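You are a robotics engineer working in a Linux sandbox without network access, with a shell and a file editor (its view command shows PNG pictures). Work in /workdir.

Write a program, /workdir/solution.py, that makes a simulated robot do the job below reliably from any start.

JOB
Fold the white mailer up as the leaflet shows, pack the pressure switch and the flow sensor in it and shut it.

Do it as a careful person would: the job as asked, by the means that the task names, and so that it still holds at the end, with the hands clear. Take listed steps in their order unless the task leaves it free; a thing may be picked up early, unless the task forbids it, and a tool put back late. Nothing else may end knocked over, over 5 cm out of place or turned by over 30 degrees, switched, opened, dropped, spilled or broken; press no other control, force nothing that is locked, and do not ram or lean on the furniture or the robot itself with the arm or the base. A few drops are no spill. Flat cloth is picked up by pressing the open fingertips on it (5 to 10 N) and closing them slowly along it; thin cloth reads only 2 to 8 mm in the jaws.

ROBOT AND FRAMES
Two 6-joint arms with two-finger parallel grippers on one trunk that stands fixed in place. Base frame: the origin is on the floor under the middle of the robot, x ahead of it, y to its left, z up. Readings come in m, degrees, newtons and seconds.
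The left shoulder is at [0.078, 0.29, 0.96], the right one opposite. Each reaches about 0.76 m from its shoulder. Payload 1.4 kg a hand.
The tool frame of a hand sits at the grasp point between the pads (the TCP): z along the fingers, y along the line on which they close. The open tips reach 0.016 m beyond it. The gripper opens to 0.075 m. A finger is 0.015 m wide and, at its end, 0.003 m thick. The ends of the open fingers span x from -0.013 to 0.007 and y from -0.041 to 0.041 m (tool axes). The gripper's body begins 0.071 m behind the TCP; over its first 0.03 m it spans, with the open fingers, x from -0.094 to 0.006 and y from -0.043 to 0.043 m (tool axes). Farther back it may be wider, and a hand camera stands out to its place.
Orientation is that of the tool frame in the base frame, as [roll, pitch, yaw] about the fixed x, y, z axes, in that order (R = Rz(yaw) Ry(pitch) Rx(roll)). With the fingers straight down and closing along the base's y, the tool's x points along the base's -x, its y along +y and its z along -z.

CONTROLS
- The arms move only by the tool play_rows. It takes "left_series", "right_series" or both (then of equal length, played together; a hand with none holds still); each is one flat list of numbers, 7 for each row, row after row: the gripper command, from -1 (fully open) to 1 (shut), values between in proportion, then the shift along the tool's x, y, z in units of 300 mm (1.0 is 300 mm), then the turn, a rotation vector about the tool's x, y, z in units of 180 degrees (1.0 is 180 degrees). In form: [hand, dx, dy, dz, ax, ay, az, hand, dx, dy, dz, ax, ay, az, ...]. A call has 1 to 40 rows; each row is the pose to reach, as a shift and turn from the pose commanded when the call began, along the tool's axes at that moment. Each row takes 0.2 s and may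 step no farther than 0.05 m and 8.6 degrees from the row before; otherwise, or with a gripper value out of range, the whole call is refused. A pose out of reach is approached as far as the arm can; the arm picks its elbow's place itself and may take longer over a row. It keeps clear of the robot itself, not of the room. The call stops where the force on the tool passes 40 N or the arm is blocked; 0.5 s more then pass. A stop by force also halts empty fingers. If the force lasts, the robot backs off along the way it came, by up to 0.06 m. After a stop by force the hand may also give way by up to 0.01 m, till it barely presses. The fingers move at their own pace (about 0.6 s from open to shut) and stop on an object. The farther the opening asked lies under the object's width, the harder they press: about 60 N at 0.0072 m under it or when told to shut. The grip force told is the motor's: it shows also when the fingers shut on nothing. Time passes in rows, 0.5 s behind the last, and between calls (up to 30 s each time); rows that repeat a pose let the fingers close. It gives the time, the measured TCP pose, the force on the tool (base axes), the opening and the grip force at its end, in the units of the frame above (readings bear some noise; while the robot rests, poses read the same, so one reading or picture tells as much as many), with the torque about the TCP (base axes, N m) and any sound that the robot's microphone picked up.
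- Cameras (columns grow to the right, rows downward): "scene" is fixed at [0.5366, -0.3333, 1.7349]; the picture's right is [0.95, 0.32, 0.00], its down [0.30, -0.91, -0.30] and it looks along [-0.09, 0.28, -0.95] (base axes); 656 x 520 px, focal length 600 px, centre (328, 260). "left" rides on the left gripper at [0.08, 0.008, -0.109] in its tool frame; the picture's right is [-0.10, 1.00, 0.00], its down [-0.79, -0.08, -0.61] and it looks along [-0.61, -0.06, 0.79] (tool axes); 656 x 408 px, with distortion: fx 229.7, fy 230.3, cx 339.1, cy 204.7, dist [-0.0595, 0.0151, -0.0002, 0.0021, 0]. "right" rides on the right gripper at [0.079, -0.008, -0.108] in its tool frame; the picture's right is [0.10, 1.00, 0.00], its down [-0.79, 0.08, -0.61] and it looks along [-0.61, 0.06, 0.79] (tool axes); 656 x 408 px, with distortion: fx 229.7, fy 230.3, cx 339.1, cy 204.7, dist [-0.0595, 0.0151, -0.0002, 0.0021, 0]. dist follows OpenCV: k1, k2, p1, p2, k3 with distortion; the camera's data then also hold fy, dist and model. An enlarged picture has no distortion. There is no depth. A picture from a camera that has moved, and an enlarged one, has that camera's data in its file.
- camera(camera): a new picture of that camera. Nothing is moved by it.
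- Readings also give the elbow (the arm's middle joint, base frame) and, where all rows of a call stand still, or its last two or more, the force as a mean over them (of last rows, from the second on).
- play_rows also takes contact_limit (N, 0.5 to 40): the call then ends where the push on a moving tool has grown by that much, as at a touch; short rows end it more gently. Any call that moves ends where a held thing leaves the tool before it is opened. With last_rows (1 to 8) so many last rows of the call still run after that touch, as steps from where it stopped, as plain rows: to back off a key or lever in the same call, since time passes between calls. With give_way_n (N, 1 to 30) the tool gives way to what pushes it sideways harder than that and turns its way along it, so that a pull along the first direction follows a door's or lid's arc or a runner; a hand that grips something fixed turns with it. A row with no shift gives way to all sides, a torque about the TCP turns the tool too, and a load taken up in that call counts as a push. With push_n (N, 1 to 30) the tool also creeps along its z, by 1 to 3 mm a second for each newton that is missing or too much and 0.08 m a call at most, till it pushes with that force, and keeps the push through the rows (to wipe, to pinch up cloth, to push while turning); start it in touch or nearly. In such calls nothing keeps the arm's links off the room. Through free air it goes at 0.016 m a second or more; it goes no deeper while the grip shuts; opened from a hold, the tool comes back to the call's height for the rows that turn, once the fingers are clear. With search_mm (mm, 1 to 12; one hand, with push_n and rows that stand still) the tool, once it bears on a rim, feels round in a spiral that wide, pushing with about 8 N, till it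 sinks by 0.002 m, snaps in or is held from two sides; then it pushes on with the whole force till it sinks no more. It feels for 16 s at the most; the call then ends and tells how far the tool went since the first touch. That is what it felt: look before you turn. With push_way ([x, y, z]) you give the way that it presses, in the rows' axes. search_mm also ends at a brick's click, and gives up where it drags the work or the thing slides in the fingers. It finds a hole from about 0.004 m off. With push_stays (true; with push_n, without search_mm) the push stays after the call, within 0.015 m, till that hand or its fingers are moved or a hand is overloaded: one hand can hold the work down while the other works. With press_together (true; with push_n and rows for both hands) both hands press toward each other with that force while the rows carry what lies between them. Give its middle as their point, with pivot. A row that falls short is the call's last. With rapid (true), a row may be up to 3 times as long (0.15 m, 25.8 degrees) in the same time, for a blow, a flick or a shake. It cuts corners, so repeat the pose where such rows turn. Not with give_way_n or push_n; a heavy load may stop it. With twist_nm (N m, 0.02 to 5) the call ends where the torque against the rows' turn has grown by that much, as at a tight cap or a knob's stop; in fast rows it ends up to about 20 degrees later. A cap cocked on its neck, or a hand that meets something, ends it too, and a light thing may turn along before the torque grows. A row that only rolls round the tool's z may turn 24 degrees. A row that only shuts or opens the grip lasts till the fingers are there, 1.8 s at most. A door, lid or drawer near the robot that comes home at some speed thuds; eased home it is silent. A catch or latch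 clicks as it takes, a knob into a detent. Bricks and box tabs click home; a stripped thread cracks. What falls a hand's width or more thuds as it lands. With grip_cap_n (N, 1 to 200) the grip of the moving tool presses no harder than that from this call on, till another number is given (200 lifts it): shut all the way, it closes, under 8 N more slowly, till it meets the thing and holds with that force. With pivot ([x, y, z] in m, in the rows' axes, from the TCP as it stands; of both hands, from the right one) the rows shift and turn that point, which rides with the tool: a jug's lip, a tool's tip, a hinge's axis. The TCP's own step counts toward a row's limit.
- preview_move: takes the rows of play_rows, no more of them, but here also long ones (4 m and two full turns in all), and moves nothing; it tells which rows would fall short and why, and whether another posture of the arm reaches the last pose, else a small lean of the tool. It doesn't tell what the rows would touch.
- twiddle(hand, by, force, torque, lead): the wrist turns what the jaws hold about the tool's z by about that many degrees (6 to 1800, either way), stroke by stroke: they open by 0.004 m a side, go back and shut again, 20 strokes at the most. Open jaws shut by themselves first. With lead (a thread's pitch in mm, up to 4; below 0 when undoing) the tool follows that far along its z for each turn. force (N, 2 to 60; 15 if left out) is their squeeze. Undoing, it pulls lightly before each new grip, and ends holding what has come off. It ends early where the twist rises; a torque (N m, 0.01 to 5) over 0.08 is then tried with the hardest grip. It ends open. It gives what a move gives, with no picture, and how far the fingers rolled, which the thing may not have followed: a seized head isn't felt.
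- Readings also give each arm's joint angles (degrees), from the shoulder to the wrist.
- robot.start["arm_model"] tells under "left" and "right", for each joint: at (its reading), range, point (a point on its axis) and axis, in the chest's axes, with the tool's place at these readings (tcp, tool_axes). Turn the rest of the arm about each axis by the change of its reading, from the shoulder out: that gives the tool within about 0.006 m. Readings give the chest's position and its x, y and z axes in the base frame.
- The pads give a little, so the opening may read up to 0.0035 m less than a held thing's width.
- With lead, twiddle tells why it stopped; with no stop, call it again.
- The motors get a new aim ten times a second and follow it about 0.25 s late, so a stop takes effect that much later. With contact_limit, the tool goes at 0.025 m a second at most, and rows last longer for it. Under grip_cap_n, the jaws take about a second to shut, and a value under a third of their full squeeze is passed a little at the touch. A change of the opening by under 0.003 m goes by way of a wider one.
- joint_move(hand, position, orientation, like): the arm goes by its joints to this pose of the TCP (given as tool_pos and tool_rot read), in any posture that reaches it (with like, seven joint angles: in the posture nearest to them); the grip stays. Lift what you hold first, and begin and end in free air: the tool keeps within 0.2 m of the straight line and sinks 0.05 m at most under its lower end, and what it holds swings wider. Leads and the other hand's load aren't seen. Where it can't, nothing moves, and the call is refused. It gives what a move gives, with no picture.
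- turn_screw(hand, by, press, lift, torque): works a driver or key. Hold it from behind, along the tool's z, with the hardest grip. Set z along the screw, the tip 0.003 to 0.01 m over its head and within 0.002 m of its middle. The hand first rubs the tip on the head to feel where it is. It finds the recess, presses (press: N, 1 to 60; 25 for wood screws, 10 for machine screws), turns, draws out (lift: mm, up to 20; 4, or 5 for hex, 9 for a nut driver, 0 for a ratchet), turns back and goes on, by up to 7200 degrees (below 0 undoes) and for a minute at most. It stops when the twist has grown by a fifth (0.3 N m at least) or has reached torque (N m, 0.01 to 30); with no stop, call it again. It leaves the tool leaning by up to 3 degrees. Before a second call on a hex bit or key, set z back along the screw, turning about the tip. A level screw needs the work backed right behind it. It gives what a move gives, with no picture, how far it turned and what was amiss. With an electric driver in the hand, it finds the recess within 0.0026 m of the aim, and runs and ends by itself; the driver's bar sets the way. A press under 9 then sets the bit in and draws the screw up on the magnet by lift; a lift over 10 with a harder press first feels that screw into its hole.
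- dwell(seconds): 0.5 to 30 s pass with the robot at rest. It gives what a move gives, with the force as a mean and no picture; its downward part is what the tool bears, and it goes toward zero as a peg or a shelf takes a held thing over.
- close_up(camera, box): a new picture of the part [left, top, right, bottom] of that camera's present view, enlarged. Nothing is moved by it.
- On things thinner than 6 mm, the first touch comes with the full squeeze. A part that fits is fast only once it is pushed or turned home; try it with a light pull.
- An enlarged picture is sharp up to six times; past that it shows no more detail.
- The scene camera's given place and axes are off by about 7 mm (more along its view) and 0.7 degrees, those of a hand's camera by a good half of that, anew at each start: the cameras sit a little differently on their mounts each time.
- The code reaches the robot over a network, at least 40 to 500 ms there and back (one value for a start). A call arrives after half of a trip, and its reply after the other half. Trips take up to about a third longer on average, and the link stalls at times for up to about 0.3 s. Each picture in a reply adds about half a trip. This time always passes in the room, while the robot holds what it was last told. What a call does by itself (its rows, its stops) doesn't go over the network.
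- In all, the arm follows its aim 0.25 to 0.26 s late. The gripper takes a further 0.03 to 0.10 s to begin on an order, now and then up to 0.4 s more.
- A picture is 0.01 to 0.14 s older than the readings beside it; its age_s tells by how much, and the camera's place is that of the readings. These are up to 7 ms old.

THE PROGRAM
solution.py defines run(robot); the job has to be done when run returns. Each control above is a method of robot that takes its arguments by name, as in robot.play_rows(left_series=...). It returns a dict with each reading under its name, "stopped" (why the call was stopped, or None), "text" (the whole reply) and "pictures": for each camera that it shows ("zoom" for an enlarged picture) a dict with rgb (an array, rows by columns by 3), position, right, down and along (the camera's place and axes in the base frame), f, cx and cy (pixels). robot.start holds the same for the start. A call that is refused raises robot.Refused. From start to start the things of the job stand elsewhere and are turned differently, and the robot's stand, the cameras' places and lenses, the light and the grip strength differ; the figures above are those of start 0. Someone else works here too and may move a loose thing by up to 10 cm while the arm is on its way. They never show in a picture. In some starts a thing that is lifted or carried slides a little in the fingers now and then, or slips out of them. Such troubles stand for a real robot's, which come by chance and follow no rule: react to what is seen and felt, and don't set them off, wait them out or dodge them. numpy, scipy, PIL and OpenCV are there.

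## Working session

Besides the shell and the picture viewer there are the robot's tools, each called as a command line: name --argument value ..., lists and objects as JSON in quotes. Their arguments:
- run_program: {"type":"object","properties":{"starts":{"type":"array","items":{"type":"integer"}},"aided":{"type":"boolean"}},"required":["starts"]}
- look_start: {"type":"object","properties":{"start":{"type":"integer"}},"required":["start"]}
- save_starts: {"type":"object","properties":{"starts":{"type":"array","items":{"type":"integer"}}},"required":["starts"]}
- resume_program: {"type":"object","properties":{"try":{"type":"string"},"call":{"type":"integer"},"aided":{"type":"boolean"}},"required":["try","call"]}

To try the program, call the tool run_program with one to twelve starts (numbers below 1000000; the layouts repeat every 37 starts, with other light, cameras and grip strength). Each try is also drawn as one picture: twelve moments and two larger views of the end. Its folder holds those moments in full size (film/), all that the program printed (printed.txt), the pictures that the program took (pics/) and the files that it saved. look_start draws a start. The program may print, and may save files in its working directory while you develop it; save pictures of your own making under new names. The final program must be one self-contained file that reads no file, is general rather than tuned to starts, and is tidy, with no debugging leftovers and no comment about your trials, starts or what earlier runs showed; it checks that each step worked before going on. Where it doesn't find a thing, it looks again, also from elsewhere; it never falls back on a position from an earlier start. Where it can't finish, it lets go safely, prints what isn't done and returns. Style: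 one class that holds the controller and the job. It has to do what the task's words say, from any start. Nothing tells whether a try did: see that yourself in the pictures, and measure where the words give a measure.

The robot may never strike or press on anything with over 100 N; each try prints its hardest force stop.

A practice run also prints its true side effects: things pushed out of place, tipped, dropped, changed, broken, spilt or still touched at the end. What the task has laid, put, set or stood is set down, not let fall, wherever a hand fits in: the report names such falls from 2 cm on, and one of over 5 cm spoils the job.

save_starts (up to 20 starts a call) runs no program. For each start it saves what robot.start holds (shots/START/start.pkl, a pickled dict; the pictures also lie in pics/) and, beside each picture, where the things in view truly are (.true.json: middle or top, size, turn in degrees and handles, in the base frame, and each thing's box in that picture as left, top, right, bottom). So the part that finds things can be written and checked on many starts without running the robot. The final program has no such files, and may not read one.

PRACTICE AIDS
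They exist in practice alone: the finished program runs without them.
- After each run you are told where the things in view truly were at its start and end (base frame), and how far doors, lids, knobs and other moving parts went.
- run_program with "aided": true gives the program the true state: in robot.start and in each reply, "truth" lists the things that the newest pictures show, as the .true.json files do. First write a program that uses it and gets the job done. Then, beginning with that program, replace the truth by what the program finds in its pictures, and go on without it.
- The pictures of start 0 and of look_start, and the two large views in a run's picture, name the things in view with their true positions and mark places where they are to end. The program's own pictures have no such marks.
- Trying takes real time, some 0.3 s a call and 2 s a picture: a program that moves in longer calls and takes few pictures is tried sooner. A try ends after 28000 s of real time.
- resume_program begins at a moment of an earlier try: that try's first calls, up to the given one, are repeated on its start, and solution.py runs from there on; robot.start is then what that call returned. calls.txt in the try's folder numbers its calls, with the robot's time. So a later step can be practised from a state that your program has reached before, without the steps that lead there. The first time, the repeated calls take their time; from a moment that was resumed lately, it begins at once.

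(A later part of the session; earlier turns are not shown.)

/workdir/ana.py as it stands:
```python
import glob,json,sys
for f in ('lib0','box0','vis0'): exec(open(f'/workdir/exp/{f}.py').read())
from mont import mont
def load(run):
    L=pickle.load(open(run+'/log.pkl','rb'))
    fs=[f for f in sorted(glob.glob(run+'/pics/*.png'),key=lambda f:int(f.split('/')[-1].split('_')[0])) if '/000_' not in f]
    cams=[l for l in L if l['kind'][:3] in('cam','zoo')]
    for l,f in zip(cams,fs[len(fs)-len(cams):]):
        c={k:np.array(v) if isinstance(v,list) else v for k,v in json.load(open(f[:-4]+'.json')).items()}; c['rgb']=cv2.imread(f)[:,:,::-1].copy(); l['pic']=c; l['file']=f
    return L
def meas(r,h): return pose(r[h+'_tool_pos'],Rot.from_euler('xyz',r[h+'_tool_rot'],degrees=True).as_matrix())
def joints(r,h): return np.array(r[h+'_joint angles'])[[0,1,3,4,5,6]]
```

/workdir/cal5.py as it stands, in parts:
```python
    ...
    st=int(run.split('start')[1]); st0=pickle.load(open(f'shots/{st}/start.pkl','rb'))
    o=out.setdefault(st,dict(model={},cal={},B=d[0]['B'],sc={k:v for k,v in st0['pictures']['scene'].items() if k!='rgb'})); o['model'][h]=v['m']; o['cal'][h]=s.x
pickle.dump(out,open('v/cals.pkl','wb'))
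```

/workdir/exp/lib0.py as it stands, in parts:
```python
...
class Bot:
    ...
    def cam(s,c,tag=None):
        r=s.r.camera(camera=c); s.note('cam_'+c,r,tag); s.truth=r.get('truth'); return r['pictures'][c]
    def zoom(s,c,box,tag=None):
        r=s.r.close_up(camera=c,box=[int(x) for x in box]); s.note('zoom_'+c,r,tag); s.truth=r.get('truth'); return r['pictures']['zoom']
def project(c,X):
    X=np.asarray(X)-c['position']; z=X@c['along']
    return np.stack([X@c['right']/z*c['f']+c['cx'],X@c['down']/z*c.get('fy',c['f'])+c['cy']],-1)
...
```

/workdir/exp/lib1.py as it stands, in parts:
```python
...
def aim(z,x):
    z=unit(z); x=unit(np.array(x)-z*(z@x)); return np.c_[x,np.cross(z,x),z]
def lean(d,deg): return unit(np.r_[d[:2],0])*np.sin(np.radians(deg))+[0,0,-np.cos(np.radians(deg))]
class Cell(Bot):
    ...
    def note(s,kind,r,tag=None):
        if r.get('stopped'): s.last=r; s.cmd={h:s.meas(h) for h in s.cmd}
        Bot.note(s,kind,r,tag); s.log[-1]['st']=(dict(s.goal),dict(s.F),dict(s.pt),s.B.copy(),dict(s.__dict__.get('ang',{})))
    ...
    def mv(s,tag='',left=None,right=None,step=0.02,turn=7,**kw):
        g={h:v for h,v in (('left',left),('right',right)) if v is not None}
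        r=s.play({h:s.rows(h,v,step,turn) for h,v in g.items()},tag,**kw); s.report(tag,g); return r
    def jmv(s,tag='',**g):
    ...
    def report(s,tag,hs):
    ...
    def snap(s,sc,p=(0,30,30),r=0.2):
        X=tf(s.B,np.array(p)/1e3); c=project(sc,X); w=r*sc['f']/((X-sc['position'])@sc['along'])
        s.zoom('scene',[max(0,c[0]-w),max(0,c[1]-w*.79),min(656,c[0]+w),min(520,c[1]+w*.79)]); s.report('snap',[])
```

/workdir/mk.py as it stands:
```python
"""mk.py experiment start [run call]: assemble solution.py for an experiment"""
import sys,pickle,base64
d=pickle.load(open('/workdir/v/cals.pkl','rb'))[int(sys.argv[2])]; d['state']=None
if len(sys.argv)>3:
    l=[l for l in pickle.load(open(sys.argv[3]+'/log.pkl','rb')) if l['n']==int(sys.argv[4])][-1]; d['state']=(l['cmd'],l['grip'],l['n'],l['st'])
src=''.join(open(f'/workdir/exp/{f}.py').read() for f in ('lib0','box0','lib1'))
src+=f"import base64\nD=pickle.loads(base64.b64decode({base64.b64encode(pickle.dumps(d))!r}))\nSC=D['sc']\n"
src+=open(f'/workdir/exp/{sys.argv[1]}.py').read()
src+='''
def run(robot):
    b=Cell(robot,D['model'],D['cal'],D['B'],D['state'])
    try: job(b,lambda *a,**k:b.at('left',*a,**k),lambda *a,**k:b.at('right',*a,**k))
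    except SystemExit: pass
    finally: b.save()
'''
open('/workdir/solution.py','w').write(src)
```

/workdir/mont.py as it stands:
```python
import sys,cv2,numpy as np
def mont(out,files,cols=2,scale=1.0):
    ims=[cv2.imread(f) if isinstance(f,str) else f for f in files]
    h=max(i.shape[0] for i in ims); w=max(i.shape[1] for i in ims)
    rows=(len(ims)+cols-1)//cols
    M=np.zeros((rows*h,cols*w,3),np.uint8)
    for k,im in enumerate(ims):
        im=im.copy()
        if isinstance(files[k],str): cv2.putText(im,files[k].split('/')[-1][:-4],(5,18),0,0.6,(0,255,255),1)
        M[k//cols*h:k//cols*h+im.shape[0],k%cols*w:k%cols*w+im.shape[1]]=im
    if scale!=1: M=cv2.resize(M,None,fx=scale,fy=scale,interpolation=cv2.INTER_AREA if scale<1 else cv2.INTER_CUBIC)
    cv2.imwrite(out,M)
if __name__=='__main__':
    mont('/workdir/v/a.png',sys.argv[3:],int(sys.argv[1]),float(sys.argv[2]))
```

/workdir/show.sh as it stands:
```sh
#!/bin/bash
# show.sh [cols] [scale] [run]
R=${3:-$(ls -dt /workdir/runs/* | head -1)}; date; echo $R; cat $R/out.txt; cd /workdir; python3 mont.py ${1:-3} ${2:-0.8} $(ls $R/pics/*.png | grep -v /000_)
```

run_program --starts '[14]' --aided true

```text
start 14: the program ran to its end; ended at 61 s after 32 calls; force stops 0; side effects: mailer is still touched; mailer right inner is still touched; picture: runs/009_start14/film.png
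truly, at the start (base frame, m): white mailer middle [0.365, 0.002, 0.741], turned -73.0 degrees; pressure switch middle [0.685, -0.111, 0.754], turned -123.0 degrees; white mailer inside top [0.369, 0.003, 0.743], turned -73.0 degrees; flow sensor middle [0.755, -0.166, 0.754], turned -133.0 degrees; white mailer left front ear middle [0.26, 0.076, 0.741], turned to -0.0 degrees (shut 90.0, open 0.0); white mailer left outer wall middle [0.332, 0.108, 0.741], turned to -0.0 degrees (shut 90.0, open 0.0); white mailer left wall top middle [0.323, 0.137, 0.741], turned to -0.0 degrees (shut 90.0, open 0.0); white mailer left inner wall middle [0.314, 0.166, 0.741], turned to -0.0 degrees (shut 90.0, open 0.0); white mailer front wall middle [0.29, -0.022, 0.741], turned to 0.0 degrees (shut 90.0, open 0.0); white mailer left back ear middle [0.408, 0.123, 0.741], turned to 0.0 degrees (shut 90.0, open 0.0); white mailer back wall middle [0.441, 0.025, 0.741], turned to -0.0 degrees (shut 90.0, open 0.0); white mailer right front ear middle [0.322, -0.119, 0.741], turned to -0.0 degrees (shut 90.0, open 0.0); white mailer left lid wing middle [0.487, 0.136, 0.741], turned to 0.0 degrees (shut 90.0, open 0.0); white mailer right outer wall middle [0.398, -0.104, 0.741], turned to -0.0 degrees (shut 90.0, open 0.0); white mailer lid middle [0.514, 0.048, 0.741], turned to -0.0 degrees (shut 90.0, open 0.0); white mailer right back ear middle [0.47, -0.073, 0.741], turned to 0.0 degrees (shut 90.0, open 0.0)
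truly, at the end (base frame, m): white mailer middle [0.365, 0.002, 0.741], turned -73.0 degrees; pressure switch middle [0.685, -0.111, 0.754], turned -123.0 degrees; white mailer inside top [0.369, 0.003, 0.743], turned -73.0 degrees; flow sensor middle [0.755, -0.166, 0.754], turned -133.0 degrees; white mailer right wall top middle [0.407, -0.133, 0.748], turned to 12.9 degrees (shut 90.0, open 0.0); white mailer right inner wall middle [0.412, -0.148, 0.773], turned to 43.6 degrees (shut 90.0, open 0.0); white mailer front wall middle [0.29, -0.022, 0.741], turned to 0.0 degrees (shut 90.0, open 0.0); white mailer right outer wall middle [0.398, -0.104, 0.744], turned to 5.8 degrees (shut 90.0, open 0.0); white mailer right front ear middle [0.322, -0.119, 0.742], turned to 0.0 degrees (shut 90.0, open 0.0); white mailer left front ear middle [0.26, 0.076, 0.742], turned to 0.0 degrees (shut 90.0, open 0.0); white mailer left outer wall middle [0.332, 0.108, 0.742], turned to 0.0 degrees (shut 90.0, open 0.0); white mailer right back ear middle [0.47, -0.073, 0.742], turned to -0.0 degrees (shut 90.0, open 0.0); white mailer back wall middle [0.44, 0.026, 0.742], turned to -0.0 degrees (shut 90.0, open 0.0); white mailer left wall top middle [0.322, 0.137, 0.742], turned to -0.0 degrees (shut 90.0, open 0.0); white mailer left back ear middle [0.408, 0.123, 0.742], turned to 0.0 degrees (shut 90.0, open 0.0); white mailer left inner wall middle [0.313, 0.166, 0.742], turned to -0.0 degrees (shut 90.0, open 0.0)
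truly, parts that move: white mailer left front ear turns from 90 (shut) to 0 (open) degrees: -0 at the start, -0 to -0 on the way, 0 at the end; white mailer left outer wall turns from 90 (shut) to 0 (open) degrees: -0 at the start, -0 to -0 on the way, 0 at the end; white mailer left wall top turns from 90 (shut) to 0 (open) degrees: -0 at the start, -0 to -0 on the way, -0 at the end; white mailer left inner wall turns from 90 (shut) to 0 (open) degrees: -0 at the start, -0 to -0 on the way, -0 at the end; white mailer front wall turns from 90 (shut) to 0 (open) degrees: 0 at the start, 0 to 0 on the way, 0 at the end; white mailer left back ear turns from 90 (shut) to 0 (open) degrees: 0 at the start, 0 to 0 on the way, 0 at the end; white mailer back wall turns from 90 (shut) to 0 (open) degrees: -0 at the start, -0 to -0 on the way, -0 at the end; white mailer right front ear turns from 90 (shut) to 0 (open) degrees: -0 at the start, -0 to -0 on the way, 0 at the end
```

```bash
cd /workdir; ./show.sh 3 0.7
```

```text
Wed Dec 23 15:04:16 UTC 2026
/workdir/runs/009_start14
1 over: L c[-10 -45 50] t[-9.9 -44. 50.1] F[0.5 -0.6 -0.3] o0 R c[134 -74 50] t[134.2 -74.3 49.8] F[-0.3 0.3 0.1] o0 box[0 0 1] -73 0 |
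3 down: L c[-10 -45 5] t[-9.7 -44. 5.6] F[1.2 -0.7 -1.6] o0 R c[133 -74 2] t[133.9 -75.7 1.6] F[-0.9 0.6 -0.2] o0 box[0 0 2] -73 0 |
4 down: L c[-10 -45 3] t[-12.3 -45.2 2.6] F[0.9 -0.2 -15.7] o0 R c[133 -74 1] t[133.6 -75.5 1.4] F[-1.4 0.5 -2. ] o0 box[0 0 1] -73 0 |
5 in: R c[127 -74 1] t[125.9 -75.1 1.9] F[-3.2 0.2 -0.8] o0 |
6 arc: R c[125 -74 13] t[122.7 -75.1 14.7] F[-0.8 0.6 1.1] o0 |
7 arc: R c[121 -74 25] t[118.3 -75.4 24.9] F[0.6 0.5 1.4] o0 |
8 arc: R c[113 -74 35] t[110.8 -75.1 34.6] F[1.1 0.3 0.8] o0 |
9 arc: R c[103 -74 42] t[103. -74.5 40. ] F[0.7 0.4 0.2] o0 |
10 rel: R c[140 -74 12] t[138.5 -72.9 12.8] F[1.5 -0.5 0.6] o0 |
12 fold: R c[83 -74 31] t[83.7 -75.6 29. ] F[1.7 0.8 2.3] o0 |
13 rel: R c[140 -74 12] t[138.8 -73.6 12.9] F[1.2 -0.4 0.3] o0 |
14 fold: R c[68 -74 29] t[68.7 -74.6 27.7] F[-0.8 0.4 0. ] o0 |
15 rel: R c[140 -74 12] t[138.5 -73.7 12.8] F[1.7 -0.6 0.8] o0 box[1 0 1] -73 0 |
16 fold: R c[56 -74 19] t[57.1 -74.5 18.1] F[-1.9 -0.3 -0.6] o0 |
17 rel: R c[140 -74 12] t[139. -73.7 12.9] F[0.6 -0.1 -0.3] o0 |
19 dwell: |
20 to: R c[203 -30 1] t[204.4 -30.4 1.1] F[-1.7 0.4 -2.2] o0 |
21 in: R c[197 -30 1] t[196.8 -30.2 1.5] F[-4. 0.2 -1.5] o0 |
22 arc: R c[195 -30 16] t[195.7 -29.7 14.2] F[-3.4 0.1 0.8] o0 | inner_r=3 outer_r=3 top_r=4
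23 arc: R c[189 -30 29] t[192.1 -30. 25.1] F[-3.6 0.3 1. ] o0 | inner_r=9 top_r=9
24 arc: R c[181 -30 41] t[185.7 -29.9 34.8] F[-4.6 0.4 0.1] o0 box[0 0 1] -73 0 | inner_r=17 outer_r=1 top_r=17
25 arc: R c[169 -30 50] t[175.2 -30. 44.7] F[-6.3 0.5 -2.9] o0 | inner_r=33 outer_r=-0 top_r=18
26 arc: R c[155 -30 55] t[156.8 -29.9 54.7] F[-2.8 0.2 -4.3] o0 | inner_r=61 top_r=15
27 rel: R c[205 -30 12] t[204.8 -28.8 12.9] F[-0.4 -0.3 -1.1] o0 | inner_r=27 top_r=5
29 in: R c[150 -30 5] t[152.1 -31.1 2.1] F[-0.5 1. 1.2] o0 | inner_r=38 outer_r=3 top_r=8
30 in: R c[135 -30 2] t[139.9 -30.9 1.2] F[-5.9 0.6 -3.8] o0 | inner_r=43 outer_r=5 top_r=10
31 in: R c[125 -30 10] t[137.9 -30.8 2.2] F[-9.9 0.8 -2.7] o0 | inner_r=44 top_r=13
```

View /workdir/v/a.png

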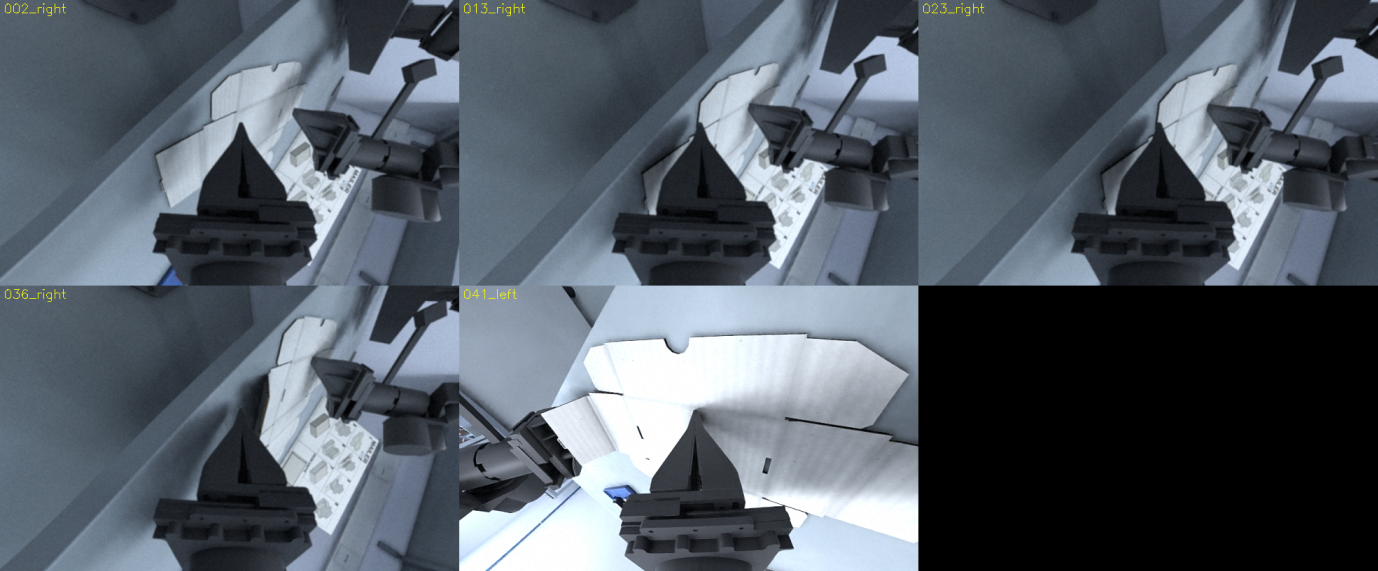

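```bash
cd /workdir; cat > exp/e4.py <<'EOF'
def job(b,L,R):
    c=lambda a:np.cos(np.radians(a)); s=lambda a:np.sin(np.radians(a))
    RL=aim(lean([1,0],25),[0,-1,0])
    RR=aim(lean([-1,0],35),[0,-1,0])
    b.jmv('over',left=(L([-30,-45,50],RL),0),right=(R([134,-74,50],RR,pt=(0,-4,16)),8))
    b.cam('right')
    b.mv('down',left=L([-30,-45,5]),right=R([133,-74,2]))
    b.mv('down',left=(L([-30,-45,3.5]),[0,0,-15]),right=(R([133,-74,1]),[0,0,-2]))
    b.mv('in',right=[(R([127,-74,1]),[-2,0,-2]),(R([127,-74,1]),[-6,0,-2])],step=.002)
    P=lambda a,r,h=80,v=-74,o=0,l=None:R([h+r*c(a)+o*s(a),v,1.3+r*s(a)-o*c(a)],None if l is None else aim(lean([-1,0],l),[0,-1,0]))
    for a in (15,30,45,60,75): b.mv('arc',right=[(P(x,47),[-4*c(x)-.5*s(x),0,-4*s(x)+.5*c(x)]) for x in (a-10,a-5,a)])
    b.mv('rel',right=[(P(75,49,o=10),[0,0,0]),(R([140,-74,12],aim(lean([-1,0],50),[0,-1,0]),pt=(0,0,16)),0)]); b.cam('right')
    for a in (100,120,140,160,175):
        b.mv('fold',right=[R([115,-74,8])]+[P(x,32,o=3,l=min(50,190-x)) for x in list(range(50,a,15))+[a]],step=.01)
        b.mv('rel',right=[P(x,32,o=3,l=min(50,190-x)) for x in range(a,49,-15)]+[R([140,-74,12])],step=.015)
    b.cam('right')
    b.note('dwell',b.r.dwell(seconds=20)); b.report('dwell',[])
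EOF
python3 mk.py e4 14
```

```text
(no output)
```

run_program --starts '[14]' --aided true

```text
start 14: the program ran to its end; ended at 66 s after 24 calls; force stops 0; side effects: mailer is still touched; picture: runs/010_start14/film.png
truly, at the start (base frame, m): white mailer middle [0.365, 0.002, 0.741], turned -73.0 degrees; pressure switch middle [0.685, -0.111, 0.754], turned -123.0 degrees; white mailer inside top [0.369, 0.003, 0.743], turned -73.0 degrees; flow sensor middle [0.755, -0.166, 0.754], turned -133.0 degrees; white mailer left front ear middle [0.26, 0.076, 0.741], turned to -0.0 degrees (shut 90.0, open 0.0); white mailer left outer wall middle [0.332, 0.108, 0.741], turned to -0.0 degrees (shut 90.0, open 0.0); white mailer left wall top middle [0.323, 0.137, 0.741], turned to -0.0 degrees (shut 90.0, open 0.0); white mailer left inner wall middle [0.314, 0.166, 0.741], turned to -0.0 degrees (shut 90.0, open 0.0); white mailer front wall middle [0.29, -0.022, 0.741], turned to 0.0 degrees (shut 90.0, open 0.0); white mailer left back ear middle [0.408, 0.123, 0.741], turned to 0.0 degrees (shut 90.0, open 0.0); white mailer back wall middle [0.441, 0.025, 0.741], turned to -0.0 degrees (shut 90.0, open 0.0); white mailer right front ear middle [0.322, -0.119, 0.741], turned to -0.0 degrees (shut 90.0, open 0.0); white mailer left lid wing middle [0.487, 0.136, 0.741], turned to 0.0 degrees (shut 90.0, open 0.0); white mailer right outer wall middle [0.398, -0.104, 0.741], turned to -0.0 degrees (shut 90.0, open 0.0); white mailer lid middle [0.514, 0.048, 0.741], turned to -0.0 degrees (shut 90.0, open 0.0); white mailer right back ear middle [0.47, -0.073, 0.741], turned to 0.0 degrees (shut 90.0, open 0.0)
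truly, at the end (base frame, m): white mailer middle [0.365, 0.001, 0.741], turned -73.0 degrees; pressure switch middle [0.685, -0.111, 0.754], turned -123.0 degrees; white mailer inside top [0.369, 0.003, 0.743], turned -73.0 degrees; flow sensor middle [0.755, -0.166, 0.754], turned -133.0 degrees; white mailer right front ear middle [0.322, -0.119, 0.742], turned to 0.5 degrees (shut 90.0, open 0.0); white mailer front wall middle [0.29, -0.022, 0.742], turned to 0.1 degrees (shut 90.0, open 0.0); white mailer left front ear middle [0.26, 0.076, 0.742], turned to 0.0 degrees (shut 90.0, open 0.0); white mailer right wall top middle [0.408, -0.134, 0.742], turned to -0.0 degrees (shut 90.0, open 0.0); white mailer right inner wall middle [0.417, -0.163, 0.742], turned to -0.0 degrees (shut 90.0, open 0.0); white mailer right outer wall middle [0.398, -0.105, 0.742], turned to 0.0 degrees (shut 90.0, open 0.0); white mailer left outer wall middle [0.332, 0.107, 0.742], turned to 0.0 degrees (shut 90.0, open 0.0); white mailer left wall top middle [0.323, 0.137, 0.742], turned to -0.0 degrees (shut 90.0, open 0.0); white mailer back wall middle [0.441, 0.025, 0.742], turned to -0.0 degrees (shut 90.0, open 0.0); white mailer left back ear middle [0.408, 0.122, 0.741], turned to 0.0 degrees (shut 90.0, open 0.0); white mailer left inner wall middle [0.314, 0.165, 0.742], turned to -0.0 degrees (shut 90.0, open 0.0); white mailer right back ear middle [0.47, -0.073, 0.742], turned to -0.0 degrees (shut 90.0, open 0.0)
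truly, parts that move: white mailer left front ear turns from 90 (shut) to 0 (open) degrees: -0 at the start, -0 to -0 on the way, 0 at the end; white mailer left outer wall turns from 90 (shut) to 0 (open) degrees: -0 at the start, -0 to -0 on the way, 0 at the end; white mailer left wall top turns from 90 (shut) to 0 (open) degrees: -0 at the start, -0 to -0 on the way, -0 at the end; white mailer left inner wall turns from 90 (shut) to 0 (open) degrees: -0 at the start, -0 to -0 on the way, -0 at the end; white mailer front wall turns from 90 (shut) to 0 (open) degrees: 0 at the start, 0 to 0.1 on the way, 0.1 at the end; white mailer left back ear turns from 90 (shut) to 0 (open) degrees: 0 at the start, 0 to 0 on the way, 0 at the end; white mailer back wall turns from 90 (shut) to 0 (open) degrees: -0 at the start, -0 to -0 on the way, -0 at the end; white mailer right front ear turns from 90 (shut) to 0 (open) degrees: -0 at the start, -0 to 0.5 on the way, 0.5 at the end
```

```bash
cd /workdir; ./show.sh 3 0.7
```

```text
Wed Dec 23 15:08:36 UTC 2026
/workdir/runs/010_start14
1 over: L c[-30 -45 50] t[-30.1 -43.9 50.7] F[1.8 -0.9 -2.2] o0 R c[134 -74 50] t[135.1 -73.9 49.5] F[-0.8 -0.1 -0.1] o8 box[0 0 1] -73 0 |
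3 down: L c[-30 -45 5] t[-30.5 -44.5 5.6] F[1.9 -0.8 -2.6] o0 R c[133 -74 2] t[133.9 -74.3 2.3] F[-1.5 -0.1 -1.2] o8 |
4 down: L c[-30 -45 3] t[-32.6 -46.2 2.6] F[1. -0.2 -15.5] o0 R c[133 -74 1] t[134.5 -74.3 1.7] F[-2.5 -0.1 -5.1] o8 |
5 in: R c[127 -74 1] t[124.5 -75. 2.7] F[-5.1 0.2 -2.4] o9 |
6 arc: R c[125 -74 13] t[121.5 -74.8 14.5] F[-0. 0.1 1.6] o8 |
7 arc: R c[121 -74 25] t[116.1 -74.2 26.3] F[0.1 0.3 0.4] o8 |
8 arc: R c[113 -74 35] t[109.9 -74.3 34.2] F[1.7 0. 1.7] o8 |
9 arc: R c[103 -74 42] t[101.8 -73.9 40.3] F[2.2 0.2 1.7] o8 |
10 arc: R c[92 -74 47] t[92.9 -74.2 44. ] F[0.8 0.5 0.7] o8 |
11 rel: R c[140 -74 12] t[141. -73.8 11.8] F[-1.5 -0.3 -0.6] o0 |
13 fold: R c[77 -74 33] t[79.2 -74.6 31.6] F[-1.6 0.7 0.2] o0 |
14 rel: R c[140 -74 12] t[139.3 -73.2 13.6] F[-0.8 -0.3 -1.4] o0 |
15 fold: R c[67 -74 31] t[68.1 -74.7 28.8] F[-0.8 0.6 0.2] o0 |
16 rel: R c[140 -74 12] t[139.4 -73.6 13.7] F[-0.7 -0.9 -1.2] o0 box[1 0 1] -73 0 |
17 fold: R c[57 -74 24] t[59.2 -73.3 23.5] F[-3.1 0.1 -1.5] o0 |
18 rel: R c[140 -74 12] t[138.5 -73.9 13.1] F[1.5 -0.4 0.5] o0 |
19 fold: R c[51 -74 15] t[50.3 -74.8 14.1] F[2.4 0.2 2.8] o0 |
20 rel: R c[140 -74 12] t[139.3 -74.5 12. ] F[0.8 0.4 0.6] o0 |
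21 fold: R c[48 -74 7] t[47.9 -75.2 7.1] F[0.5 -0.1 0.7] o0 |
22 rel: R c[140 -74 12] t[140. -74.7 11.8] F[0.4 0.3 0.6] o0 |
24 dwell: |
```

```bash
cd /workdir; cat > lay.py <<'EOF'
from ana import *
def back(c,p,z):
    d=c['along']+c['right']*(p[0]-c['cx'])/c['f']+c['down']*(p[1]-c['cy'])/c['f']; return c['position']+d*(z-c['position'][2])/d[2]
S={s:pickle.load(open(f'shots/{s}/start.pkl','rb'))['pictures']['scene'] for s in range(37)}
np.set_printoptions(precision=3)
for s,ps in ((9,[(75,203),(190,184),(236,500)]),(4,[(912-656,593-520),(783-656,575-520)]),(19,[(1197-656,377),(1170-656,377)]),(32,[(1567-1312,663-520),(1440-1312,654-520)])):
    print(s,[back(S[s],p,0.893) for p in ps])
c=S[21]; X=back(c,(351,743-520),0.893); print(X,[(z,project(c,[.16,.41,z]).round()) for z in (.893,.85,.83,.81,.79)])
ims=[]
for s in range(37):
    y,x=np.meshgrid(np.arange(.6,-.65,-.005),np.arange(.95,0,-.005)); p=project(S[s],np.stack([x,y,0*x+.742],-1)).astype('f4')
    im=cv2.remap(cv2.GaussianBlur(S[s]['rgb'][:,:,::-1],(0,0),1),p[...,0],p[...,1],cv2.INTER_LINEAR); cv2.putText(im,str(s),(3,15),0,.5,(0,255,255)); cv2.circle(im,(120,110),2,(0,0,255),-1); ims.append(im)
mont('v/a.png',ims,8)
EOF
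python3 lay.py
```

```text
9 [array([-0.074,  0.399,  0.893]), array([0.162, 0.393, 0.893]), array([ 0.153, -0.25 ,  0.893])]
4 [array([0.174, 0.372, 0.893]), array([-0.042,  0.358,  0.893])]
19 [array([ 0.169, -0.403,  0.893]), array([ 0.176, -0.355,  0.893])]
32 [array([0.185, 0.338, 0.893]), array([-0.035,  0.333,  0.893])]
[0.231 0.279 0.893] [(0.893, array([347., 211.])), (0.85, array([347., 231.])), (0.83, array([347., 240.])), (0.81, array([347., 248.])), (0.79, array([347., 257.]))]
```

View /workdir/v/a.png

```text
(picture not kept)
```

```bash
cd /workdir; cat > exp/e4.py <<'EOF'
def job(b,L,R):
    c=lambda a:np.cos(np.radians(a)); s=lambda a:np.sin(np.radians(a))
    P=lambda a,r,h=145,v=-30,o=0,l=None,z=3:R([h+r*c(a)+o*s(a),v,z+r*s(a)-o*c(a)],None if l is None else aim(lean([-1,0],l),[0,-1,0]))
    b.mv('rel',right=[R([190,-30,10])])
    for a in (110,140,170):
        b.mv('fold',right=[R([178,-30,8])]+[P(x,36,o=3,l=min(50,190-x)) for x in list(range(50,a,15))+[a]],step=.012)
        b.mv('rel',right=[P(x,36,o=3,l=min(50,190-x)) for x in range(a,49,-15)]+[R([195,-30,10])],step=.02)
    b.cam('right')
    b.note('dwell',b.r.dwell(seconds=15)); b.report('dwell',[])
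    RR=lambda l:aim(lean([0,1],l),[-1,0,0])
    b.mv('up',right=R([195,-60,70]),left=[(L([-10,-45,10]),[0,0,0]),L([-40,25,10]),(L([-40,25,3.5]),[0,0,-15])])
    b.jmv('over',right=(R([40,-114,50],RR(35),pt=(0,-4,16)),8))
    b.mv('down',right=[R([40,-113,2]),(R([40,-113,1]),[0,0,-2])])
    b.mv('in',right=[(R([40,-107,1]),[0,2,-2]),(R([40,-107,1]),[0,5,-2])],step=.002)
    b.zoom('right',[260,130,400,220])
    Q=lambda a,r,o=0,l=None:R([40,-51.5-r*c(a)-o*s(a),1.3+r*s(a)-o*c(a)],None if l is None else RR(l))
    for a in (15,30,45,60,75): b.mv('arc',right=[(Q(x,55),[0,4*c(x)+s(x),-4*s(x)+c(x)]) for x in (a-10,a-5,a)])
    b.mv('rel',right=[(Q(75,57,o=10),[0,0,0]),(R([40,-115,12],RR(35),pt=(0,0,16)),0)]); b.cam('right')
    if b.ang.get('front',0)<10: return
    for a in (90,110,130,150,170):
        b.mv('fold',right=[R([40,-95,10])]+[Q(x,42,o=3,l=min(35,190-x)) for x in list(range(50,a,15))+[a]],step=.012)
        b.mv('rel',right=[Q(x,42,o=3,l=min(35,190-x)) for x in range(a,49,-15)]+[R([40,-115,12])],step=.02)
EOF
python3 mk.py e4 14 runs/009_start14 28
```

```text
(no output)
```

resume_program --try "009_start14" --call 28 --aided true

```text
start 14: the program ran to its end; ended at 92 s after 10 calls; force stops 0; side effects: mailer is still touched; picture: runs/011_start14/film.png
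truly, at the start (base frame, m): white mailer middle [0.365, 0.002, 0.741], turned -73.0 degrees; pressure switch middle [0.685, -0.111, 0.754], turned -123.0 degrees; white mailer inside top [0.369, 0.003, 0.743], turned -73.0 degrees; flow sensor middle [0.755, -0.166, 0.754], turned -133.0 degrees; white mailer left front ear middle [0.26, 0.076, 0.741], turned to -0.0 degrees (shut 90.0, open 0.0); white mailer left outer wall middle [0.332, 0.108, 0.741], turned to -0.0 degrees (shut 90.0, open 0.0); white mailer left wall top middle [0.323, 0.137, 0.741], turned to -0.0 degrees (shut 90.0, open 0.0); white mailer left inner wall middle [0.314, 0.166, 0.741], turned to -0.0 degrees (shut 90.0, open 0.0); white mailer front wall middle [0.29, -0.022, 0.741], turned to 0.0 degrees (shut 90.0, open 0.0); white mailer left back ear middle [0.408, 0.123, 0.741], turned to 0.0 degrees (shut 90.0, open 0.0); white mailer back wall middle [0.441, 0.025, 0.741], turned to -0.0 degrees (shut 90.0, open 0.0); white mailer right front ear middle [0.322, -0.119, 0.741], turned to -0.0 degrees (shut 90.0, open 0.0); white mailer left lid wing middle [0.487, 0.136, 0.741], turned to 0.0 degrees (shut 90.0, open 0.0); white mailer right outer wall middle [0.398, -0.104, 0.741], turned to -0.0 degrees (shut 90.0, open 0.0); white mailer lid middle [0.514, 0.048, 0.741], turned to -0.0 degrees (shut 90.0, open 0.0); white mailer right back ear middle [0.47, -0.073, 0.741], turned to 0.0 degrees (shut 90.0, open 0.0)
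truly, at the end (base frame, m): white mailer middle [0.364, 0.004, 0.741], turned -72.0 degrees; pressure switch middle [0.685, -0.111, 0.754], turned -123.0 degrees; white mailer inside top [0.368, 0.005, 0.743], turned -72.0 degrees; flow sensor middle [0.755, -0.166, 0.754], turned -133.0 degrees; white mailer left outer wall middle [0.33, 0.11, 0.742], turned to 0.1 degrees (shut 90.0, open 0.0); white mailer back wall middle [0.439, 0.028, 0.742], turned to 0.1 degrees (shut 90.0, open 0.0); white mailer left back ear middle [0.407, 0.125, 0.742], turned to 0.0 degrees (shut 90.0, open 0.0); white mailer right inner wall middle [0.412, -0.148, 0.782], turned to 27.1 degrees (shut 90.0, open 0.0); white mailer left wall top middle [0.321, 0.139, 0.742], turned to -0.0 degrees (shut 90.0, open 0.0); white mailer right wall top middle [0.406, -0.129, 0.76], turned to 5.7 degrees (shut 90.0, open 0.0); white mailer front wall middle [0.289, -0.02, 0.742], turned to 0.2 degrees (shut 90.0, open 0.0); white mailer left front ear middle [0.259, 0.078, 0.742], turned to 0.0 degrees (shut 90.0, open 0.0); white mailer left inner wall middle [0.312, 0.168, 0.742], turned to -0.0 degrees (shut 90.0, open 0.0); white mailer right front ear middle [0.321, -0.117, 0.742], turned to 0.1 degrees (shut 90.0, open 0.0); white mailer right outer wall middle [0.397, -0.101, 0.75], turned to 17.7 degrees (shut 90.0, open 0.0); white mailer left lid wing middle [0.486, 0.139, 0.742], turned to 0.0 degrees (shut 90.0, open 0.0)
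truly, parts that move: white mailer left front ear turns from 90 (shut) to 0 (open) degrees: -0 at the start, -0 to -0 on the way, 0 at the end; white mailer left outer wall turns from 90 (shut) to 0 (open) degrees: -0 at the start, -0 to 0.1 on the way, 0.1 at the end; white mailer left wall top turns from 90 (shut) to 0 (open) degrees: -0 at the start, -0 to -0 on the way, -0 at the end; white mailer left inner wall turns from 90 (shut) to 0 (open) degrees: -0 at the start, -0 to -0 on the way, -0 at the end; white mailer front wall turns from 90 (shut) to 0 (open) degrees: 0 at the start, 0 to 0.2 on the way, 0.2 at the end; white mailer left back ear turns from 90 (shut) to 0 (open) degrees: 0 at the start, 0 to 0 on the way, 0 at the end; white mailer back wall turns from 90 (shut) to 0 (open) degrees: -0 at the start, -0 to 0.1 on the way, 0.1 at the end; white mailer right front ear turns from 90 (shut) to 0 (open) degrees: -0 at the start, -0 to 0.1 on the way, 0.1 at the end
```

```bash
cd /workdir; ./show.sh 3 0.7
```

```text
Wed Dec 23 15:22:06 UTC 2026
/workdir/runs/011_start14
29 rel: R c[190 -30 10] t[190.7 -31.6 8.4] F[0.6 0.9 0.9] o0 box[0 0 1] -73 0 |
30 fold: R c[136 -30 38] t[141. -31.2 32.4] F[-2.3 0.5 1.4] o0 | inner_r=37 outer_r=24 top_r=11
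31 rel: R c[195 -30 10] t[193.9 -29.1 10.6] F[0.9 -0.4 0.2] o0 | inner_r=28 outer_r=8 top_r=6
32 fold: R c[119 -30 28] t[127.7 -29.6 22.6] F[-6.5 0.2 -0.7] o0 box[-3 0 1] -72 0 | outer_r=30 top_r=7
33 rel: R c[195 -30 10] t[193.8 -29.1 11.4] F[0.2 -0.2 -0.5] o0 | outer_r=11 top_r=6
34 fold: R c[110 -30 12] t[125.3 -29.3 11.1] F[-7.8 -0.4 -6.4] o0 | inner_r=45 outer_r=37 top_r=14
35 rel: R c[195 -30 10] t[194.3 -30.7 9. ] F[1.3 -0.1 2.4] o0 | inner_r=27 outer_r=18 top_r=6
37 dwell: |
38 up: L c[-40 25 3] t[-46. 24. 2.3] F[3.6 -1. -18.4] o0 R c[195 -60 70] t[193.4 -59.4 68.6] F[1.8 0.2 3.7] o0 |
UNREACH right [ 54.4   1.9 161.2 -15.9 110.2 118. ] 19.285843422683712
```

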